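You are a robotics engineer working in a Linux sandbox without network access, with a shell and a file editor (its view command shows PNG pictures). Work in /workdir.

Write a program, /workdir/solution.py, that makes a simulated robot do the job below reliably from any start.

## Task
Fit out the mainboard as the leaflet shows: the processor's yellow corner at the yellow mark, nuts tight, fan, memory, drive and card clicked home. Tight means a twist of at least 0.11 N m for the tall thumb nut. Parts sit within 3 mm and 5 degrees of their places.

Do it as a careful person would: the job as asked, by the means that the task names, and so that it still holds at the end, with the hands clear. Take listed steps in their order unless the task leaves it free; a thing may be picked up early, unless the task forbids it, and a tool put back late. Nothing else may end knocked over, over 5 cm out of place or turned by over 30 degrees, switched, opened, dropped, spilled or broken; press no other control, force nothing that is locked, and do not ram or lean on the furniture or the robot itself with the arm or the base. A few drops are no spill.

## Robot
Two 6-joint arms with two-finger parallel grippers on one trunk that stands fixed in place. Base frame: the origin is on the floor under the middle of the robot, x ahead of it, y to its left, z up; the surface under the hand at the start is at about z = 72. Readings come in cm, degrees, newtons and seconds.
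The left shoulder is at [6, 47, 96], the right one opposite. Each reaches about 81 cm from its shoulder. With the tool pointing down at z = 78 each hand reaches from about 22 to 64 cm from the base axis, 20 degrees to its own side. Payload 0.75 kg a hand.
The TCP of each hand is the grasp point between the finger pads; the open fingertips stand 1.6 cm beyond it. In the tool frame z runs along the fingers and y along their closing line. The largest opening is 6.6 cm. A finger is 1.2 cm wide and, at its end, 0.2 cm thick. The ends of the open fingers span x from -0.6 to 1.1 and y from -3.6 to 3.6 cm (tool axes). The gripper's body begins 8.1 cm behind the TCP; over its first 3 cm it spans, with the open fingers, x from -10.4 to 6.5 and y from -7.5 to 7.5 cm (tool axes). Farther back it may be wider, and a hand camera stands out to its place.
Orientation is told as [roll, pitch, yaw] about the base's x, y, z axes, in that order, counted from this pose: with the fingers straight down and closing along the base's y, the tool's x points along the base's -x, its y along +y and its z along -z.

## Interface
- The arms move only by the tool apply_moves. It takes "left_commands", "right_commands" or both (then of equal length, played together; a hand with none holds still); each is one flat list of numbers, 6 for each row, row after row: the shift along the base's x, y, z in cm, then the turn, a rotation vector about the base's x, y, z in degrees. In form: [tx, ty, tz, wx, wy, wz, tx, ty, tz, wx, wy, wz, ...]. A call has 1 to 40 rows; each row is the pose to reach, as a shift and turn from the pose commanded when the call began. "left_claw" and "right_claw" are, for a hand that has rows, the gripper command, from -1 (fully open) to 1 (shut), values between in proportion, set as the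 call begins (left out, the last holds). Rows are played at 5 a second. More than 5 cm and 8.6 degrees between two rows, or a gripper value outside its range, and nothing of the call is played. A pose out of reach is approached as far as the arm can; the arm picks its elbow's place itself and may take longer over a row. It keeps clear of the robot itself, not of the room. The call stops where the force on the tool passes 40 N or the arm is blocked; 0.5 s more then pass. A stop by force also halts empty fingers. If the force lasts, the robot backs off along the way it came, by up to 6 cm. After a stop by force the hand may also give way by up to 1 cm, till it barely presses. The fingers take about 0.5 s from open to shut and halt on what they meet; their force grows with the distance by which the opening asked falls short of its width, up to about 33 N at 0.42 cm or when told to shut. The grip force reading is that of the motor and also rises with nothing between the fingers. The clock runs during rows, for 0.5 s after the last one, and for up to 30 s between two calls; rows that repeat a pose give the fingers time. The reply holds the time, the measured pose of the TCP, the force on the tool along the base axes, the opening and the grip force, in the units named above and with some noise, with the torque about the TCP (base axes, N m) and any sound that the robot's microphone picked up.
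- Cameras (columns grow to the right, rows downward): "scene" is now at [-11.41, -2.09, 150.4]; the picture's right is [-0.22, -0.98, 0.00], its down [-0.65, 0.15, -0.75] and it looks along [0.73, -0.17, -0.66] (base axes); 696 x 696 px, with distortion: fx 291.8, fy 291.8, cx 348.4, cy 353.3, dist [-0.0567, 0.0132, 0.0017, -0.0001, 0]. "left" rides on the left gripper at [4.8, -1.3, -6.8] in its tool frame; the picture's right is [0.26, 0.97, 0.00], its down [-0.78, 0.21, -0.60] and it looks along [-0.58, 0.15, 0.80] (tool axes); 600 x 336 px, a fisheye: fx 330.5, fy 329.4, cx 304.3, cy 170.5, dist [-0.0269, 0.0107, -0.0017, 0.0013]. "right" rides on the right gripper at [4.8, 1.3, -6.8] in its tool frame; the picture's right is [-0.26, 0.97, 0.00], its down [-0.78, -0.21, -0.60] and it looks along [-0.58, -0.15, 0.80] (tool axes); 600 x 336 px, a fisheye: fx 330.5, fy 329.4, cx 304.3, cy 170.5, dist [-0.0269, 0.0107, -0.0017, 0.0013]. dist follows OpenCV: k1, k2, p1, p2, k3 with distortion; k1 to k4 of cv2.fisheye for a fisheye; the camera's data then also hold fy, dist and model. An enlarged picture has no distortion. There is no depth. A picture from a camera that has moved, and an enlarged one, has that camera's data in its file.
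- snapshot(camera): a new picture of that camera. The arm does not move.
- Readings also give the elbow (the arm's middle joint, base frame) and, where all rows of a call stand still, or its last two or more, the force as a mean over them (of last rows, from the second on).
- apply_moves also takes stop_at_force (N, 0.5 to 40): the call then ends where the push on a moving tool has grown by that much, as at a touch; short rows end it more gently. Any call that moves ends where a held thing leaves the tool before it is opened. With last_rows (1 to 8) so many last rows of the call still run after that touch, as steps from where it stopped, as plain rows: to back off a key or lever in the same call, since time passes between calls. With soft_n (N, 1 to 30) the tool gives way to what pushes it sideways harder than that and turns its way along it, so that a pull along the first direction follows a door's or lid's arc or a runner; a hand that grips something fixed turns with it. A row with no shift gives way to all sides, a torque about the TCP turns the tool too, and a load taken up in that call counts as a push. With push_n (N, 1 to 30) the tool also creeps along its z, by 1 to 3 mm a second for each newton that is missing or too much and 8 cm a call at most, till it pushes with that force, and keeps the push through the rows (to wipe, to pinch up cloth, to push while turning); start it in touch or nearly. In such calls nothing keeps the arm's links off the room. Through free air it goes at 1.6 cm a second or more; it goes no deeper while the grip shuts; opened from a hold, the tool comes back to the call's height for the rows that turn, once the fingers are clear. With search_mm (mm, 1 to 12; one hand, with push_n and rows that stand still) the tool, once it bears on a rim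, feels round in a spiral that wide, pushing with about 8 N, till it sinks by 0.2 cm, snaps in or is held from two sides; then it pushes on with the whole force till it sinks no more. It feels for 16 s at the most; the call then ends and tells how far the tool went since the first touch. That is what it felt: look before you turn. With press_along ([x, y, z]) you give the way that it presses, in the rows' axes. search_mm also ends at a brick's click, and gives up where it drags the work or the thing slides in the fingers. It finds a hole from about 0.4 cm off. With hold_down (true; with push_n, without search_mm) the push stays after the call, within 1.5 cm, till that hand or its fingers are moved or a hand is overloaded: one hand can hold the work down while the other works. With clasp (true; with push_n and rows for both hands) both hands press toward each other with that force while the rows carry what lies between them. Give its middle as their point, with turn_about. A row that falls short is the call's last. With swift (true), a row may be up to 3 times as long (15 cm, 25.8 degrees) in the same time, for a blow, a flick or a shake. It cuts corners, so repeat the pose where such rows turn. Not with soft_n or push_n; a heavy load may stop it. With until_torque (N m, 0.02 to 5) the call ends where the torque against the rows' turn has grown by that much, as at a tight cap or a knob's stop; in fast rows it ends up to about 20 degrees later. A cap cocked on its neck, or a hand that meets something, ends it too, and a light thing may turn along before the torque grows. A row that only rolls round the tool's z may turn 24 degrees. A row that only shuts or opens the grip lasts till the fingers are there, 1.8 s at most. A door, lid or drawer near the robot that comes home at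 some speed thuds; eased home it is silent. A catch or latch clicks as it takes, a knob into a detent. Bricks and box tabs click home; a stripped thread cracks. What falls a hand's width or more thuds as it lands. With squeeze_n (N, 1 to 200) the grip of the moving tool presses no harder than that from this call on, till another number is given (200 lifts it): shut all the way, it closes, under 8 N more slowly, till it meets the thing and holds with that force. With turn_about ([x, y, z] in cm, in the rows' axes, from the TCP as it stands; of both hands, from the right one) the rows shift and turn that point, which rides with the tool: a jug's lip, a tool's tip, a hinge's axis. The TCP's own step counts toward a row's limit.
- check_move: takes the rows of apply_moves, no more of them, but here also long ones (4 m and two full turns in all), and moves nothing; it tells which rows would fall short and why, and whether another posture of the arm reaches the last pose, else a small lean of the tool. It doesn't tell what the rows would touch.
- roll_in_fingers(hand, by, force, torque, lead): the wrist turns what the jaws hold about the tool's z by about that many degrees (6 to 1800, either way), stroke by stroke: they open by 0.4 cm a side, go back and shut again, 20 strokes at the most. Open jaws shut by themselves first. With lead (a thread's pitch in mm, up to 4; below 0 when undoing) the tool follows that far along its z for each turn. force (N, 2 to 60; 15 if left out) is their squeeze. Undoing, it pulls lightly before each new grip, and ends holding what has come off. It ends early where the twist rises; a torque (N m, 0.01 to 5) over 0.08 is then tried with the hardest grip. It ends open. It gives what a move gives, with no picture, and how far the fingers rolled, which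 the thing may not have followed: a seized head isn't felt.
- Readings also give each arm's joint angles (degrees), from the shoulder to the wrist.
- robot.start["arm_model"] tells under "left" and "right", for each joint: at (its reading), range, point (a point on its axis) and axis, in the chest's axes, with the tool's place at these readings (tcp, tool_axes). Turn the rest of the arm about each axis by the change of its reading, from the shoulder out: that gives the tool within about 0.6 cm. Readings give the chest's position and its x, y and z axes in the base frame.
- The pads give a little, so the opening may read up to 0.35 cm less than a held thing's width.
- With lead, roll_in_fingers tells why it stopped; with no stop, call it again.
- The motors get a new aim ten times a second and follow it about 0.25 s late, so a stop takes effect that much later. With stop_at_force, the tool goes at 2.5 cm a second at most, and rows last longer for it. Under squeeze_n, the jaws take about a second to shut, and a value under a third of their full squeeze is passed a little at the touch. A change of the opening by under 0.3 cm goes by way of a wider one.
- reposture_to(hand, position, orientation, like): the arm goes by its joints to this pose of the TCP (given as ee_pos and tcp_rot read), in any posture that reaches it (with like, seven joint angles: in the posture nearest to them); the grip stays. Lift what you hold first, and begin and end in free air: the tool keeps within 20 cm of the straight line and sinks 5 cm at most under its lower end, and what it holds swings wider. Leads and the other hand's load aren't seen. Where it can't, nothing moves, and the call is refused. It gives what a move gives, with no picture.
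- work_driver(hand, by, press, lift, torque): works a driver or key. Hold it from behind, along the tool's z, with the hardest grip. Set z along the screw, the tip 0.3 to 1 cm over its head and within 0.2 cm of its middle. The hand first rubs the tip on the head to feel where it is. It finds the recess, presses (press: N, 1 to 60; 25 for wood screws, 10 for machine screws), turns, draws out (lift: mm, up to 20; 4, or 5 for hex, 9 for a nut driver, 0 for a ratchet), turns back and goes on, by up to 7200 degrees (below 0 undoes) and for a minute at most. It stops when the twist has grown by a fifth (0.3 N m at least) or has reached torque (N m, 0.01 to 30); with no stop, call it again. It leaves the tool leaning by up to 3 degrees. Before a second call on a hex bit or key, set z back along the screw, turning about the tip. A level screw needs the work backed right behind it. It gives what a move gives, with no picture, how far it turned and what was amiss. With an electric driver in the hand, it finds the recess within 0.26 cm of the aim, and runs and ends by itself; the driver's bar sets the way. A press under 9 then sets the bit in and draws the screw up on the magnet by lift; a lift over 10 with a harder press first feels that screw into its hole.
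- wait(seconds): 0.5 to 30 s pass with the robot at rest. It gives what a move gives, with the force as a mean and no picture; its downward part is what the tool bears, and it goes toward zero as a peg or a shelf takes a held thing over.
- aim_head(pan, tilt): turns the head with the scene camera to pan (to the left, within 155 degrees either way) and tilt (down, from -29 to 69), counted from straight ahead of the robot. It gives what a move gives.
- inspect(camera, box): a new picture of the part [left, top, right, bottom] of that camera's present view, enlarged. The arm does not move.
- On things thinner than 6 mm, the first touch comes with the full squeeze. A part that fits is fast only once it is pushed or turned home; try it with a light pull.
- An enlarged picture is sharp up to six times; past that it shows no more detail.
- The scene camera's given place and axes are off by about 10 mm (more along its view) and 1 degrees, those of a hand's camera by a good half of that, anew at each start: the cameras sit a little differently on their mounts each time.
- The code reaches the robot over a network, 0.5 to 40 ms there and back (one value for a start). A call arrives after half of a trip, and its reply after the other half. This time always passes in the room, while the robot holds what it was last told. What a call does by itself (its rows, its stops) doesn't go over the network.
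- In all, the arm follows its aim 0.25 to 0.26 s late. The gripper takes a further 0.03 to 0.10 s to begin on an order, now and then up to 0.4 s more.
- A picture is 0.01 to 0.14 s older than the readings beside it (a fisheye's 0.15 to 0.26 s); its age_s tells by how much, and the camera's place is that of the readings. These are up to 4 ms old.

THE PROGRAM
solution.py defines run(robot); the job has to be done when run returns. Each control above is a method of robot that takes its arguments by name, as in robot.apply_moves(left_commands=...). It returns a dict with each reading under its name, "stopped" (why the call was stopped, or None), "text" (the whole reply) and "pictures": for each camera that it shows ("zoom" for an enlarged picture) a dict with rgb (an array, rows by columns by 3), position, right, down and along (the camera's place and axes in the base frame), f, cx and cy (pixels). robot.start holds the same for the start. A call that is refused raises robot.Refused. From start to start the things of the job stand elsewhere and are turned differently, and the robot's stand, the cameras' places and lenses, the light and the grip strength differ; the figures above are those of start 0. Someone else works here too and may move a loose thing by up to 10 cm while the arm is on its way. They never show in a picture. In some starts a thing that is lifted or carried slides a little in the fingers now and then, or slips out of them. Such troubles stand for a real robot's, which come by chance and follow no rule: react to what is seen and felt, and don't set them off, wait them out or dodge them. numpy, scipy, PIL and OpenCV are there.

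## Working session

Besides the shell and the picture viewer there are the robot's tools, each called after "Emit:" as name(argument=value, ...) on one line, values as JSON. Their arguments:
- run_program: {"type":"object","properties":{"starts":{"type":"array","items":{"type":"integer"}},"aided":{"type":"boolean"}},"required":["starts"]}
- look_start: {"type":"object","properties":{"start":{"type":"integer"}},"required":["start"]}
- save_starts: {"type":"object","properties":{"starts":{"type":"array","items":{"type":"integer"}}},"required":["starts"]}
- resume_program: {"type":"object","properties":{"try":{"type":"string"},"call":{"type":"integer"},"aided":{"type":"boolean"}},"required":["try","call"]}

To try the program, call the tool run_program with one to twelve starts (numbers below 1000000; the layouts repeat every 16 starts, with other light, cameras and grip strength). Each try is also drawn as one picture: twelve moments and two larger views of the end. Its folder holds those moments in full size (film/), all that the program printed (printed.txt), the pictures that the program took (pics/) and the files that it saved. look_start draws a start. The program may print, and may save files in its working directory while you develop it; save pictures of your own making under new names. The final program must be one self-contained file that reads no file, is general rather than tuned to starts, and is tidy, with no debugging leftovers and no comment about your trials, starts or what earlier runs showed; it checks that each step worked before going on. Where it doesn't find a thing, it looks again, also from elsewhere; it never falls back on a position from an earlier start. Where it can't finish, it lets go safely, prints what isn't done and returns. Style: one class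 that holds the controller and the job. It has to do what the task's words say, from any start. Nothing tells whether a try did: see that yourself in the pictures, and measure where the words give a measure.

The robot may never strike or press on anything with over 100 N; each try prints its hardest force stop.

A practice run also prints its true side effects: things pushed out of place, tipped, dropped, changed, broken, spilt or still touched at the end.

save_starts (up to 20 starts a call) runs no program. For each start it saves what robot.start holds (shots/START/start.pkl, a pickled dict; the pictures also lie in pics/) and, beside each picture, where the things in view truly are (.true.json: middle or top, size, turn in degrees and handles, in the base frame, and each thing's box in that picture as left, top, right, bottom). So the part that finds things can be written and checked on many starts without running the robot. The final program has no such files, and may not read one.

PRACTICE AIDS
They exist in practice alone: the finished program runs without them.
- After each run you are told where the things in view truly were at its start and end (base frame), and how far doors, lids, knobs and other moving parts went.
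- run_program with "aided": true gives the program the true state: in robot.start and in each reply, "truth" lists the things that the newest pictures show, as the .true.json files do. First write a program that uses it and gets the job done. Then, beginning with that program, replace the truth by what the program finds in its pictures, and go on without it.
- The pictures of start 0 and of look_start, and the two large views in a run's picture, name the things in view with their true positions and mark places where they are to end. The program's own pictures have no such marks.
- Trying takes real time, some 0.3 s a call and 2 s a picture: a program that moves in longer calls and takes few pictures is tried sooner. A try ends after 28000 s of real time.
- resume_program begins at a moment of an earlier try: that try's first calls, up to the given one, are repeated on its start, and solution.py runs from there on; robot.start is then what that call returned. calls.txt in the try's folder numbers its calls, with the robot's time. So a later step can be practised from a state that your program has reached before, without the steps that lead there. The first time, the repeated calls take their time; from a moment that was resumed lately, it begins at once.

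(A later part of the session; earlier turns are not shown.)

```bash
cd /workdir; ls; wc -l src/*.py; ls runs | tail -8; cat tools/build.py; cat tools/dev.sh; cat dev/harness.py
```

```text
dev
pics
runs
shots
solution.py
src
src_bak_0630
src_bak_0720
src_bak_0740
src_bak_0850
start0
tools
view
    74 src/a_geo.py
   129 src/b_solids.py
   143 src/c_models.py
   293 src/d_vision.py
    62 src/e_arm.py
    80 src/e_parts.py
   503 src/f_class.py
   607 src/g_handle.py
  1891 total
046_start1
046_start2
046_start3
047_start63
048_start35
048_start37
048_start44
048_start79
import glob, re
head = '''"""Fits out a mainboard with two arms: processor, heatsink, thumb nuts, fan, memory, drive and graphics card.

The parts are modelled as convex solids and found by fitting their edges to pictures. The mainboard, seen by the
hands' cameras, serves to learn each arm's errors. A planner picks for every part the hand and the grasp, and, where
no hand can both take and fit it, a detour by way of the table or from hand to hand.
"""
'''
text = head + ''.join(l for f in sorted(glob.glob('/workdir/src/[a-y]_*.py')) for l in open(f) if not l.rstrip().endswith('#DEV'))
text += '\n\ndef run(robot):\n    Fitter(robot).run()\n'
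text = re.sub(r'\n{4,}', '\n\n\n', text)
compile(text, 'solution.py', 'exec')
open('/workdir/solution.py', 'w').write(text)
print(len(text.split('\n')), 'lines')
#!/bin/bash
# dev.sh 'python statements on f'
python - "$@" <<'P'
import sys
open('/workdir/solution.py','w').write(f'''exec(open('/workdir/dev/harness.py').read())
def run(robot):
    R=Proxy(robot); R.say('wall', time.strftime('%X')); f=Fitter(R); {sys.argv[1] if len(sys.argv)>1 else 'pass'}
    f.run(); R.say('wall', time.strftime('%X'))
    pickle.dump(R.log,open('log.pkl','wb'))
''')
P
exec(open('/workdir/dev/lib.py').read())
exec(compile(''.join(open(f).read() for f in sorted(glob.glob('/workdir/src/[f-y]_*.py'))), 'fitter', 'exec'))
import traceback
class Proxy:
    def __init__(s, robot):
        s.robot, s.start, s.Refused, s.log, s.n = robot, robot.start, robot.Refused, [], 0
        s.file = open('log.txt', 'w'); s.t0 = time.time(); s.now = robot.start.get('time_s', 0)
    def say(s, *a): print(f'[{s.n} {s.now:.0f}s]', *a, file=s.file, flush=True)
    def __getattr__(s, name):
        def call(**k):
            r = getattr(s.robot, name)(**k); s.n += 1; s.now = r.get('time_s', s.now)
            s.log.append((name, k, {a: b for a, b in r.items() if a != 'pictures'}))
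            if name not in ('snapshot', 'inspect'):
                odd = [l for l in r['text'].split('\n') if not l.startswith(('time_s', 'left_', 'right_', 'chest', 'head pan', 'left joints allow', 'right joints allow'))]
                odd = [l.replace('(the readings are from after the stop); the commanded pose is now the measured one', '') for l in odd if l and not l.startswith('stops so far')]
                if odd: s.say(name, odd)
            return r
        return call
def truth_things(f, truth):
    b = np.array([t['centre'] for t in truth if t['name'] == 'test mainboard'][0]); B = pose([b[0], b[1], 72])
    return B, [(KIND[t['name']], inv(B) @ true_pose(t), t) for t in truth if t['name'] in KIND]
def _say(self, *a): self.robot.say(*a)
def _show(self, view, thing=None, T=None, prior=None):
    v = Record(**vars(view) | dict(rgb=cv2.imencode('.png', view.rgb.astype(np.uint8))[1], blurred={}, jaws=None))
    pickle.dump((v, thing and thing.kind.name, T, prior, [(t.kind.name, self.pose_of(t)) for t in self.things if t is not thing], [(self.tool(h), self.opening(h), h.held is thing) for h in self.hands if h.camera.pose is view.pose]), open(f'view_{self.robot.n:04d}.pkl', 'wb'))
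    things = [(self.board, np.eye(4))] + ([(thing.form, T)] if thing is not None else []) + ([view.jaws] if view.jaws else [])
    cv2.imwrite(f'ov_{self.robot.n:04d}.jpg', overlay(view, things, self.in_the_way(view, thing)[:-1] + self.bench[1:], s=1, count=400), [1, 92])
Fitter.say, Fitter.show = _say, _show
def _nut_truth(self, thing):
    if not self.robot.__dict__.get('watch'): return ''
    x = [x for x in self.robot.snapshot(camera=self.move.hand.side)['truth'] if x['name'] == 'tall thumb nut']
    p = place(inv(self.base), thing.pose[:3, 3]); a = min(x, key=lambda a: np.linalg.norm(np.array(a['centre']) - p), default=None)
    return a and (a['centre'], a['yaw'])
Fitter.nut_truth = _nut_truth
def checkpoint(f, name=''):
    class Pk(pickle.Pickler):
        def persistent_id(s, o):
            for k in f.kinds:
                if o is k: return ('kind', k.name)
                if o is k.form: return ('form', k.name)
    d = {k: v for k, v in f.__dict__.items() if k not in ('robot', 'bench', 'room', 'board', 'kit', 'kinds', 'bulk')}
    for v in [f.scene] + [h.camera for h in f.hands]: v.blurred = {}; v.rgb = np.zeros(v.rgb.shape, np.uint8)
    d['reply'] = {k: v for k, v in f.reply.items() if k != 'pictures'}
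    import gzip
    with gzip.open(f'state_{f.robot.n}.pkl', 'wb') as o: Pk(o).dump(d)
    f.say('checkpoint', name)
def restore(R, run, call):
    import gzip
    f = Fitter.__new__(Fitter); f.kinds = parts(); K = {k.name: k for k in f.kinds}
    class Up(pickle.Unpickler):
        def persistent_load(s, p): return K[p[1]] if p[0] == 'kind' else K[p[1]].form
    f.__dict__.update(Up(gzip.open(glob.glob(f'/workdir/runs/{run}*/state_{call}.pkl')[0], 'rb')).load())
    f.robot = R; R.n = call; R.now = f.reply['time_s']
    f.board, f.kit, f.room = shape(mainboard()), shape(kit_board()), shape(surroundings(), 50)
    f.bulk = shape([box(9.55, 11.45, (0, BOARD_TOP), GREEN)], 50)
    for h in f.hands: h.__dict__.setdefault('shunned', [])
    for t in f.things:
        for k, v in dict(caught=t.done and t.kind.clicks, turned=0, at_most=0).items(): t.__dict__.setdefault(k, v)
    if f.move and not hasattr(f.move, 'passes'): f.move.passes = []; f.move.hand = f.holder(f.move.thing) or f.move.hand
    return f
def aided_start(R):
    f = Fitter(R); B, TH = truth_things(f, R.start['truth']); f.base = inv(B)
    for x in f.things: x.pose = None
    for k, T, t in TH: next(x for x in f.things if x.kind.name == k and x.pose is None).pose = T
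    return f
```

```bash
cd /workdir; export OMP_NUM_THREADS=1 OPENBLAS_NUM_THREADS=1; cat src/f_class.py
```

```text
# ---------------------------------------------------------------- the controller and the job

# What keeps the joints from their aims: their sag and their dead bands (degrees), the arm's weight and a load (N).
LAG = np.r_[0, -.7, np.zeros(4), .14, 1.2, .3, .08, .16, .11, 4, 0]
LAG_DOUBT = np.r_[.03, .5, .3, .3, .3, .05, .04, .15, .07, .04, .05, .04, 2, 0]
LAG_DRIFT = np.r_[.04, .35, .2, .2, .2, .05, .02, .12, .04, .02, .02, .02, 0, 0]
LAG_NOISE = np.array([.07, .2, .12, .12, .12, .15])
LOAD = 13
STIFFNESS = np.array([3.2, 4.5, 4.5, 1, 1, .3])
ROLL_FRICTION = .03
DETOUR = 4
# What is unknown of each arm: its base's pose, its joints' zeros, its camera's mount, a rest that varies with posture,
# and how the mainboard has slid since it was last seen.
BASE, ZEROS, MOUNT_ERROR, REST, SLIDE = (slice(k, k + 6) for k in range(0, 30, 6))
ERRORS = np.r_[1.2, 1.2, 1.2, .2, .2, 1.2, 1.5, 1, 1, 3, 2, 3, .4, .4, .8, .6, .6, .6, .07, .07, .07, .2, .2, .2, [.001] * 6]


class Fitter:
    """Fits out the mainboard. It works in the mainboard's frame, and learns each arm's errors from its pictures."""

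    def __init__(self, robot):
        self.robot, self.reply = robot, robot.start
        self.scene, self.base, self.kit_pose, self.move = None, np.eye(4), np.eye(4), None
        self.board, self.kit, self.room = shape(mainboard()), shape(kit_board()), shape(surroundings(), 50)
        self.bulk = shape([box(9.55, 11.45, (0, BOARD_TOP), GREEN)], 50)
        self.kinds = parts()
        self.things = [Record(kind=kind, form=kind.form, pose=None if k or kind.stands else kind.home, near=kind.home[:3, 3],
                              grip=None, done=False, caught=False, missed=[], tries=0, turned=0, at_most=0)
                       for kind in self.kinds for k in range(len(kind.places))]
        chest = pose(self.reply['chest position'], np.transpose(self.reply['chest axes']))
        self.left, self.right = self.hands = [self.new_hand(side, chest) for side in ('left', 'right')]

    def new_hand(self, side, chest):
        arm, camera = arm_of(self.reply['arm_model'][side], chest), view_of(self.reply['pictures'][side])
        tool = self.read_tool(side)
        return Record(side=side, arm=arm, camera=camera, mount=inv(tool) @ camera.pose, aim=tool,
                      q=inverse(arm, tool)[0], row=None, lag=LAG.copy(), lag_doubt=np.diag(LAG_DOUBT ** 2),
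                      gap=OPEN, grasp=None, held=None, source=None, error=0 * ERRORS, doubt=np.diag(ERRORS ** 2),
                      seen_at=np.zeros(6), shunned=[])

    @property
    def bench(self):
        return [(self.board, np.eye(4)), (self.kit, self.kit_pose)]

    # ------------------------------------------------------------ where the hands are

    def read_tool(self, side):
        turn = Rotation.from_euler('xyz', self.reply[side + '_tcp_rot'], degrees=True).as_matrix()
        return pose(self.reply[side + '_ee_pos'], turn @ DOWN)

    def tool(self, hand, q=None, error=None):
        """The true pose of the tool at the given (or present) joint readings."""
        q, error = hand.q if q is None else q, hand.error if error is None else error
        return offset(error[BASE] + error[SLIDE]) @ self.base @ nudge(forward(hand.arm, q + error[ZEROS])[0], error[REST])

    def joints(self, hand, T):
        """The joint readings at which the tool truly is at T, and the room that the arm has there."""
        flange = nudge(inv(offset(hand.error[BASE]) @ self.base) @ T, -hand.error[REST])
        return inverse(hand.arm, flange, hand.error[ZEROS])

    def eye(self, hand, error=None):
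        """The pose of the hand's camera in the tool's frame."""
        return hand.mount @ offset((hand.error if error is None else error)[MOUNT_ERROR])

    # ------------------------------------------------------------ moving

    def spaced(self, hand, path, scale):
        """Rows of joint aims, with more put in where a step would be too long."""
        rows = []
        for start, end in zip([hand.row, *path], path):
            step = step_to(forward(hand.arm, end)[0], forward(hand.arm, start)[0]) / scale
            rows.extend(np.linspace(start, end, int(max(np.linalg.norm(step[:3]) / 4.7, np.linalg.norm(step[3:]) / 8.3)) + 2)[1:])
        return rows

    def command(self, paths, **options):
        """Plays rows of joint aims for one hand or both; tells why they were stopped, if they were."""
        paths = [(hand, self.spaced(hand, path, 3 if 'swift' in options else 1)) for hand, path in paths]
        length = max(len(path) for _, path in paths)
        for first in range(0, length, 40):
            for hand, path in paths:
                aims = [forward(hand.arm, path[min(k, len(path) - 1)])[0] for k in range(first, min(first + 40, length))]
                options[hand.side + '_commands'] = np.ravel([step_to(T, hand.aim) for T in aims]).tolist()
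                options[hand.side + '_claw'] = 1 - 2 * hand.gap / OPEN
                hand.aim, hand.row = aims[-1], path[-1]
            self.take_in(self.robot.apply_moves(**options))
            stopped = self.reply['stopped'] or 'out of reach' in self.reply['text'] and 'out of reach'
            if stopped or 'push_n' in options:
                for hand, _ in paths:
                    self.take_over(hand, self.sinking(hand) if 'push_n' in options else 0)
            if stopped:
                return stopped

    def take_in(self, reply):
        self.reply = reply
        for hand in self.hands:
            q = np.array(reply[hand.side + '_joint angles'])[JOINTS]
            rest = reply[hand.side + '_ee_pos'] - forward(hand.arm, q)[0][:3, 3]
            hand.q = q + np.linalg.pinv(jacobian(hand.arm, q)[:3], 0.15) @ rest
        for sound in re.findall('snap|pop', reply['text'].partition('heard:')[2]):
            self.hear(caught=sound == 'snap')

    def hear(self, caught):
        """Notes that the part in its place next to a hand has clicked home, or has come undone."""
        tips = np.array([place(self.tool(hand), TIP) for hand in self.hands])
        suspects = [thing for thing in self.things if thing.kind.clicks and thing.caught != caught
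                    and any(self.occupies(thing, goal) for goal in thing.kind.places)]
        if suspects:
            thing = min(suspects, key=lambda thing: np.linalg.norm(place(self.pose_of(thing), thing.kind.skin)[:, None] - tips, axis=2).min())
            thing.caught, thing.done = caught, thing.done and caught
            self.say('HEARD', thing.kind.name, caught)  #DEV

    def take_over(self, hand, heading=0):
        """Sets the commanded pose anew, to the one at which the arm rests where it is."""
        hand.row = self.aim_for(hand, hand.q, heading)
        before = hand.q  #DEV
        hand.aim = forward(hand.arm, hand.row)[0]
        turn = Rotation.from_matrix(hand.aim[:3, :3] @ DOWN).as_euler('xyz', degrees=True)
        self.take_in(self.robot.reposture_to(hand=hand.side, position=hand.aim[:3, 3].tolist(), orientation=turn.tolist(),
                                             like=self.reply[hand.side + '_joint angles']))
        self.say('took over', hand.q - before)  #DEV

    def lag_terms(self, hand, q, heading):
        """How each cause of lag adds to the lead that the joints need at q, going the way of heading."""
        lift = jacobian(hand.arm, q)[2] / (100 * DEG * STIFFNESS)
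        return np.c_[np.eye(6), np.diag(heading * np.ones(6)), lift, lift]

    def aim_for(self, hand, q, heading=0):
        return q + self.lag_terms(hand, q, heading) @ hand.lag

    def headings(self, hand, path):
        """Which way each joint turns at each row of a path; less than 1 where it hardly moves."""
        steps = np.diff([hand.q, *path], axis=0)
        return np.sign(steps) * (np.abs(steps).sum(0) / 0.1).clip(0, 1)

    def sinking(self, hand):
        return self.headings(hand, [self.joints(hand, shifted(self.tool(hand), -0.5 * Z))[0]])[0]

    def lead_rows(self, hand, path, exact):
        """Rows that draw the joints along a path in spite of their lag; exact ones take up the slack first."""
        headings = self.headings(hand, path)
        rows = [self.aim_for(hand, q, heading) for q, heading in zip(path, headings)]
        before = [self.aim_for(hand, hand.q, headings[0])] * exact
        return before + rows + rows[-1:] * 3, headings[-1]

    def follow(self, hand, path, exact=False):
        """Moves through free air along joint rows, comes to rest with the joints unloaded, and learns their lag."""
        rows, heading = self.lead_rows(hand, path, exact)
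        drift = np.abs(path[-1] - hand.q).max() / 60 + 0.01
        stopped = self.command([(hand, rows + [self.aim_for(hand, path[-1])])])
        if stopped or (self.tool(hand) - self.tool(hand, path[-1]))[2, 3] > 1.8:
            hand.shunned.append(self.tool(hand, path[-1]))
            raise RuntimeError(stopped or 'something is in the way')
        hand.lag_doubt += np.diag(LAG_DRIFT ** 2) * drift
        terms = self.lag_terms(hand, path[-1], heading)
        noise = np.diag((LAG_NOISE * (1 if exact else 2)) ** 2 + 100 * (np.abs(heading) < 1))
        miss, weight = path[-1] - hand.q, inv(terms @ hand.lag_doubt @ terms.T + noise)
        gain = hand.lag_doubt @ terms.T @ weight / max(miss @ weight @ miss / 12, 1)
        hand.lag = hand.lag + gain @ miss
        hand.lag_doubt = hand.lag_doubt - gain @ terms @ hand.lag_doubt
        self.say('    follow', int(exact), len(path), 'miss', place(self.tool(hand), TIP) - place(self.tool(hand, path[-1]), TIP), 'dq', hand.q - path[-1], heading.round(1), 'lag', hand.lag[[1, 2, 3, 4, 7, 8, 12]])  #DEV

    def straight(self, hand, goal, speed, start=None):
        """Joint rows for a straight line of the tool, at a speed in cm a second."""
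        start = self.tool(hand) if start is None else start
        step = step_to(goal, start)
        count = int(max(np.linalg.norm(step[:3]) * 5 / speed, np.linalg.norm(step[3:]) / 6)) + 1
        return self.joints(hand, np.array([nudge(start, step * (k + 1) / count) for k in range(count)]))[0]

    def slide(self, hand, goal, speed=4):
        return self.follow(hand, self.straight(hand, goal, speed), exact=speed < 10)

    def come_down(self, hand, goal, point, within):
        """Lowers the tool to a pose, again if need be, till a point of it is within bounds along the axes of approach."""
        axes = approach(goal)
        for _ in range(4):
            if (self.tool(hand) - goal)[:3, 3] @ axes[:, 2] < 0.2:
                self.slide(hand, shifted(goal, 0.7 * axes[:, 2]))
            self.slide(hand, goal)
            miss = np.linalg.norm((place(goal, point) - place(self.tool(hand), point)) @ axes / within)
            if miss < 1:
                break
        return miss

    def sweep(self, hand, start, end):
        """Joint rows between two postures, as few as the limits on a row allow."""
        for count in range(int(np.abs(end - start).max() / 12) + 1, 200):
            path = np.linspace(start, end, count + 1)
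            poses = [forward(hand.arm, q)[0] for q in path]
            steps = np.array([step_to(b, a) for a, b in zip(poses, poses[1:])])
            if np.linalg.norm(steps[:, :3], axis=1).max() < 3.2 and np.linalg.norm(steps[:, 3:], axis=1).max() < 7:
                return path[1:]

    def standing(self, but=None):
        """The shapes and poses of all that stands on the table."""
        return self.bench + [(thing.form, thing.pose) for thing in self.things if thing.pose is not None and thing is not but]

    def clearance(self, points, but=None, wide=1.0):
        return min(distance(self.room, self.kit_pose, points, min(wide, 1.5)), distance(self.bulk, np.eye(4), points),
                   *(distance(form, T, points, wide) for form, T in self.standing(but)))

    def body(self, hand):
        """Points on the gripper and on what it holds, in the tool's frame."""
        points = gripper_points(self.opening(hand))
        return points if hand.held is None else np.r_[points, place(hand.held.grip, hand.held.kind.skin)]

    def raised(self, hand, T, rise):
        """T raised, and drawn toward the shoulder as far as the arm needs."""
        inward, ways = unit((place(self.base, hand.arm.shoulder) - T[:3, 3]) * [1, 1, 0]), np.arange(0, 15, .25)
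        tries = np.array([shifted(T, max(rise, 0) * Z + way * inward) for way in ways])
        room = np.minimum(self.joints(hand, tries)[1], min(self.joints(hand, T)[1], 10))
        return tries[np.argmax(room + 9 * room.clip(None, 0) - ways)]

    def route(self, hand, goal):
        """Joint rows to a pose, as low as keeps the gripper and its load clear on the way."""
        start, body, best = self.tool(hand), self.body(hand), None

        def room(path):
            return min((self.clearance(place(self.tool(hand, q), body), wide=2.5) for q in path), default=3)

        least = np.clip(0.8 * room([hand.q, self.joints(hand, goal)[0]]), 0.05, 1.2)
        for level in sorted({T[2, 3] + rise for T in (start, goal) for rise in (0, 3, 6, 10, 15)}):
            up, over = (self.raised(hand, T, level - T[2, 3]) for T in (start, goal))
            ends = self.joints(hand, np.array([up, over]))[0]
            rise = list(self.straight(hand, up, 12)) if level > start[2, 3] else []
            fall = list(self.straight(hand, goal, 12, over)) if level > goal[2, 3] else []
            across = list(self.sweep(hand, *ends))
            clear = min(room([ends[0], *across]) - 1.2, room(rise + fall[:-1]) - least)
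            if best is None or clear > best[0]:
                best = clear, np.array(rise + across + fall)
            if clear >= 0:
                break
        return best[1]

    def parking(self, hand):
        return self.base @ pose(hand.arm.shoulder + [19, 0, 4], DOWN)

    def park(self, *hands):
        self.command([(hand, self.route(hand, self.parking(hand))) for hand in hands])

    def travel(self, hand, goal):
        """Goes to a pose in free air, after the other hand has made room."""
        other = self.other(hand)
        if other.held is None and np.linalg.norm(step_to(self.tool(other), self.parking(other))[:3]) > 8:
            self.park(other)
        return self.follow(hand, self.route(hand, goal))

    def other(self, hand):
        return self.left if hand is self.right else self.right

    # ------------------------------------------------------------ seeing

    def picture(self, hand, points=None):
        """A picture from a hand's camera, enlarged about the given points, with the camera's pose as known."""
        hand.camera.pose = self.tool(hand) @ self.eye(hand)
        if points is None:
            view = view_of(self.robot.snapshot(camera=hand.side)['pictures'][hand.side])
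        else:
            view = view_of(self.robot.inspect(camera=hand.side, box=frame(hand.camera, points))['pictures']['zoom'])
        view.pose, view.gain = hand.camera.pose, hand.camera.gain
        return view

    def learn(self, hand, where, find):
        """Corrects the arm's errors from a shape that is found in a picture, and whose pose there depends on them."""
        prior = where(hand.error)
        slopes = np.transpose([step_to(where(hand.error + 0.01 * e), prior) / 0.01 for e in np.eye(len(ERRORS))])
        cov = slopes @ hand.doubt @ slopes.T + spread(0.01, 0.05)
        found = find(prior, cov)
        self.say('learn', round(found.support, 2), round(found.seen), step_to(found.pose, prior))  #DEV
        if found.support < 0.5:
            return False
        gain = hand.doubt @ slopes.T @ inv(cov)
        for _ in range(3):
            hand.error = hand.error + gain @ step_to(found.pose, where(hand.error)) * 0.97
        hand.doubt = hand.doubt - gain @ (cov - found.cov) @ gain.T
        return True

    def find_fingers(self, hand, views):
        """Learns how the camera sits on the hand from the pose of the open fingers that suits all the views best."""
        jaws, backdrop = shape(fingers(OPEN)), [(shape([box(500, 500, (60, 61), WHITE)], 1000), np.eye(4))]
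        for view in views:
            view.pose = hand.mount

        def find(prior, cov):
            guesses = [fit(view, jaws, prior, cov, backdrop, 6).pose for view in views]
            rounds = [[refine(view, jaws, guess, prior, cov, backdrop, (3, 2)) for view in views] for guess in guesses]
            return max(max(rounds, key=lambda fits: sum(f.support for f in fits)), key=lambda f: f.support)

        return self.learn(hand, lambda error: hand.mount @ inv(self.eye(hand, error)), find)

    def look(self, hand, points=None):
        """Takes a picture and, if the mainboard is in it, sharpens what is known of the hand's pose."""
        view = self.picture(hand, points)
        kept = np.exp(-np.abs(hand.q - hand.seen_at).max() / 25 - 0.05)
        fading = np.ones(len(ERRORS))
        fading[REST] = kept
        hand.error, hand.seen_at = hand.error * fading, hand.q
        hand.doubt = hand.doubt * np.outer(fading, fading) + np.diag((1 - fading ** 2) * ERRORS ** 2)
        jaws, view.placed = shape(fingers(self.opening(hand))), False
        view.jaws = jaws, self.tool(hand)
        others = self.in_the_way(view)
        edges = outline(view, self.board, np.eye(4), others, count=200)
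        if (np.abs(edges.points[:, :2]).max(1) < 11).sum() * edges.gap > 1000:
            for _ in range(2):
                view.placed = self.learn(hand, lambda error: view.pose @ inv(self.tool(hand, None, error) @ self.eye(hand, error)),
                                         lambda prior, cov: fit(view, self.board, prior, cov, others))
                if view.placed:
                    self.follow_board(hand)
                    break
                hand.doubt[REST, REST] += spread(0.3, 1)
            if self.move and not view.placed:
                raise RuntimeError("the mainboard isn't where it was")
        view.pose = hand.camera.pose = self.tool(hand) @ self.eye(hand)
        view.jaws = jaws, self.tool(hand)
        balance(view, self.bench, self.in_the_way(view))
        hand.camera.gain = view.gain
        return view

    def doubt_board(self, shift):
        """Allows for the mainboard having slid by about so much."""
        for hand in self.hands:
            hand.doubt[SLIDE, SLIDE] += spread((1, 1, 0), (0, 0, 3)) * shift ** 2

    def follow_board(self, hand):
        """Takes over the slide of the mainboard that a hand has seen: in its frame, all else has moved."""
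        slide, other = offset(hand.error[SLIDE]), self.other(hand)
        self.base, self.kit_pose, self.scene.pose = (slide @ T for T in (self.base, self.kit_pose, self.scene.pose))
        for thing in self.things:
            if thing.pose is not None and (np.abs(thing.pose[:2, 3]) > self.board.high[1, :2]).any():
                thing.pose = slide @ thing.pose
        if np.abs(hand.error[SLIDE]).max() > .1: self.say('SLID', hand.error[SLIDE], step_to(self.kit_pose, np.eye(4)))  #DEV
        hand.error[SLIDE], left = 0, np.ones(len(ERRORS))
        left[SLIDE] = np.sqrt(np.diag(hand.doubt) / np.diag(other.doubt))[SLIDE].clip(0, 1)
        other.doubt = other.doubt * np.outer(left, left)

    def vantage(self, hand, target, away, twist=0):
        """A pose from which the hand's camera sees a point from about so far away, or None."""
        eye, out = self.eye(hand)[:3, 3], target - place(self.base, hand.arm.shoulder)
        poses, costs = [], []
        for lean in (0, 15, 30, 45):
            for roll in (0, -30, 30, -60, 60):
                turn = pose(turn=np.arctan2(out[1], out[0]) / DEG * Z) @ pose(turn=-lean * Y) @ pose(turn=DOWN)
                turn = turn @ pose(turn=(twist + roll) * Z)
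                for extra in (0, 4, 8, 14):
                    poses.append(shifted(turn, target - place(turn, eye + unit(TIP + X - eye) * (away + extra))))
                    costs.append(lean / 30 + abs(roll) / 30 + extra / 4)
        costs, body = costs + self.reach_cost(hand, np.array(poses)), self.body(hand)
        return next((poses[k] for k in np.argsort(costs)
                     if np.isfinite(costs[k]) and self.clearance(place(poses[k], body)) > 2.9), None)

    def calibrate(self, hand):
        """Looks at the fingers, and at the mainboard from several sides, till the arm's errors are known."""
        views, seen = [view_of(self.robot.start['pictures'][hand.side]), self.picture(hand)], 0
        for twist, away in ((-50, 24), (50, 19), (0, 21), (-80, 20), (80, 23)):
            self.travel(hand, self.vantage(hand, BOARD_TOP * Z, away, twist))
            if views and self.find_fingers(hand, views + [self.picture(hand)]):
                views = []
            seen += not views and self.look(hand).placed
            if seen == 2:
                return
        raise RuntimeError(f"the {hand.side} camera doesn't find the mainboard")

    def opening(self, hand):
        return hand.gap if hand.held is None else self.reply[hand.side + '_finger_gap']

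    def holder(self, thing):
        return next((hand for hand in self.hands if hand.held is thing), None)

    def pose_of(self, thing):
        holder = self.holder(thing)
        return thing.pose if holder is None else self.tool(holder) @ thing.grip

    def occupies(self, thing, goal):
        return self.pose_of(thing) is not None and np.linalg.norm((self.pose_of(thing) - goal)[:3, 3]) < 1.2

    def in_the_way(self, view, but=None):
        """The shapes that may hide something in a view."""
        found = [(thing.form, self.pose_of(thing)) for thing in self.things if thing is not but]
        found += [(shape(gripper(self.opening(hand)), 9), self.tool(hand)) for hand in self.hands
                  if hand.held and view.pose is not hand.camera.pose]
        found = [(form, T) for form, T in found
                 if T is not None and in_picture(view, project(view, place(T, form.corners)), -20).any()]
        return found + ([view.jaws] if view.jaws else [])

    # ------------------------------------------------------------ finding the mainboard and the parts

    def scene_view(self, middle):
        """An enlarged picture from the head of the region round a point."""
        box = frame(self.scene, middle + [(x, y, z) for x, y in square(16, 17) for z in (-1, 3)])
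        view = view_of(self.robot.inspect(camera='scene', box=box)['pictures']['zoom'])
        view.pose, view.gain, view.middle = self.scene.pose, self.scene.gain, middle
        return view

    def find_board(self):
        """Sets up the mainboard's frame from the head's pictures, and gives the pictures."""
        for pan in (None, 0, -25, 25):
            if pan is not None:
                self.take_in(self.robot.aim_head(pan=pan, tilt=50))
            self.scene = view_of(self.robot.snapshot(camera='scene')['pictures']['scene'])
            found = search(self.scene, self.board, [0 * Z], 360, np.array([45, 0, TABLE + KIT_TOP]), 40)
            self.say('board', found.score)  #DEV
            if found.score > 0.15:
                break
        else:
            raise RuntimeError("the mainboard isn't in sight")
        given, bench, cov, views = self.scene.pose, shape(mainboard() + kit_board()), spread(1, 1.5), []
        for middle in REGIONS:
            self.scene.pose = inv(found.pose) @ self.scene.pose
            views.append(self.scene_view(middle))
            found = fit(views[-1], bench, np.eye(4), cov)
            cov = found.cov
        self.scene.pose = inv(found.pose) @ self.scene.pose
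        level = pose(turn=step_to(given, self.scene.pose)[5] * Z)
        ray = -place(level, self.scene.pose[:3, 3])
        self.base = inv(shifted(level, given[:3, 3] + ray * (TABLE - given[2, 3]) / ray[2]))
        for view in views:
            view.pose = self.scene.pose
        return views

    def find_board_again(self, view):
        """Follows the mainboard if a picture from the head shows that it has been pushed away."""
        found = search(view, self.board, [0 * Z], 360, view.middle, 14)
        if found.score > 0.1:
            ray = found.pose[:3, 3] - view.pose[:3, 3]
            guess = pose(found.pose[:3, 3] - ray * found.pose[2, 3] / ray[2], step_to(found.pose, np.eye(4))[5] * Z)
            found = fit(view, self.board, guess, spread((.5, .5, .01), (.01, .01, 2)))
            slide = step_to(inv(found.pose), np.eye(4)) * [1, 1, 0, 0, 0, 1]
            self.say('board again', found.support, slide)  #DEV
            if found.support > 0.5 and np.linalg.norm(slide / [1, 1, 1, 1, 1, 4]) > 0.7:
                self.left.error[SLIDE] = slide
                self.follow_board(self.left)
                self.doubt_board(0.3)
                return True

    def look_round(self):
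        """Finds the mainboard and the loose parts anew from the head."""
        views = [self.scene_view(middle) for middle in REGIONS]
        if self.find_board_again(views[0]):
            for view in views:
                view.pose = self.scene.pose
        self.survey(views)

    def lookouts(self, near, views):
        """Ever more pictures in which a thing may be: the given ones, one round where it was, and some from the hands."""
        yield from sorted(views, key=lambda view: np.linalg.norm(view.middle - near))
        yield self.scene_view(near)
        for middle in (near, *(region - 6 * X for region in REGIONS)):
            hand = min(self.hands, key=lambda hand: np.linalg.norm(place(self.base, hand.arm.shoulder) - middle))
            hand.gap, outlook = OPEN, self.vantage(hand, middle, 32)
            if outlook is not None:
                self.travel(hand, outlook)
                yield Record(**vars(self.look(hand)), middle=middle)

    def come_to_rest(self, thing, T, view):
        """Settles how far from the camera a thing is: it stands in a holder or in its place, or rests on what is under it."""
        ray = place(T, thing.form.centre) - view.pose[:3, 3]
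        for seat in (*(place(self.kit_pose, (*at, KIT_TOP)) for at in HOLDERS), *(goal[:3, 3] for goal in thing.kind.places)):
            low = shifted(T, ray * (seat[2] - T[2, 3]) / ray[2])
            if T[2, 2] > 0.98 and np.linalg.norm(low[:3, 3] - seat) < 0.6:
                return pose(low[:3, 3], step_to(T, np.eye(4))[5] * Z) if T[2, 2] > 0.99 else low
        return lower_along(thing.form, T, ray, height_map(self.standing(thing)))

    def credible(self, thing, found):
        """Whether a find is good enough; it must be better where a hand has looked for the thing in vain."""
        return found.score > 0.1 and found.score > (0.1 if found.support > 0.8 else 0.2) + 0.05 * sum(
            np.linalg.norm(place(found.pose, thing.form.centre) - spot) < 2.5 for spot in thing.missed)

    def find(self, thing, views):
        """Looks for a thing in one picture after another; once things have been carried about, also on top of the others."""
        for view in self.lookouts(thing.near, views):
            best, others = Record(score=0), self.in_the_way(view, thing)
            for turns, period in thing.kind.rests:
                for under in [[], self.standing(thing)] if self.move else [[]]:
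                    if not self.credible(thing, best) or self.move and best.score < 0.25:
                        found = search(view, thing.form, turns, period, view.middle, 20, others, under)
                        self.say('search', thing.kind.name, view.middle, len(turns), len(under), round(float(found.score), 2))  #DEV
                        best = max(best, found, key=lambda found: found.score * self.credible(thing, found))
            if best.score:
                thing.pose = self.come_to_rest(thing, best.pose, view)
                self.say('found', thing.pose[:3, 3], step_to(thing.pose, np.eye(4))[3:])  #DEV
                return
        raise RuntimeError(f"a {thing.kind.name} isn't in sight")

    def survey(self, views):
        """Finds the parts that have yet to be fitted, and checks those that were found before."""
        for view in views:
            balance(view, self.bench, self.in_the_way(view))
        self.scene.gain = views[0].gain
        loose = [thing for thing in self.things if not thing.done]
        for thing in loose:
            if thing.pose is not None:
                thing.near = np.r_[thing.pose[:2, 3], KIT_TOP]
                view = min(views, key=lambda view: np.linalg.norm(view.middle - thing.near))
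                found = judge(view, thing.form, thing.pose, spread(0.4, 1), spread(0.6, 8), self.in_the_way(view, thing))
                self.say('check', thing.kind.name, round(float(found.score), 2))  #DEV
                if self.credible(thing, found):
                    thing.pose = self.come_to_rest(thing, found.pose, view)
                elif found.score < 0.11 or self.move is None or thing is self.move.thing:
                    thing.pose = None
        for thing in loose:
            if thing.pose is None:
                self.find(thing, views)
```

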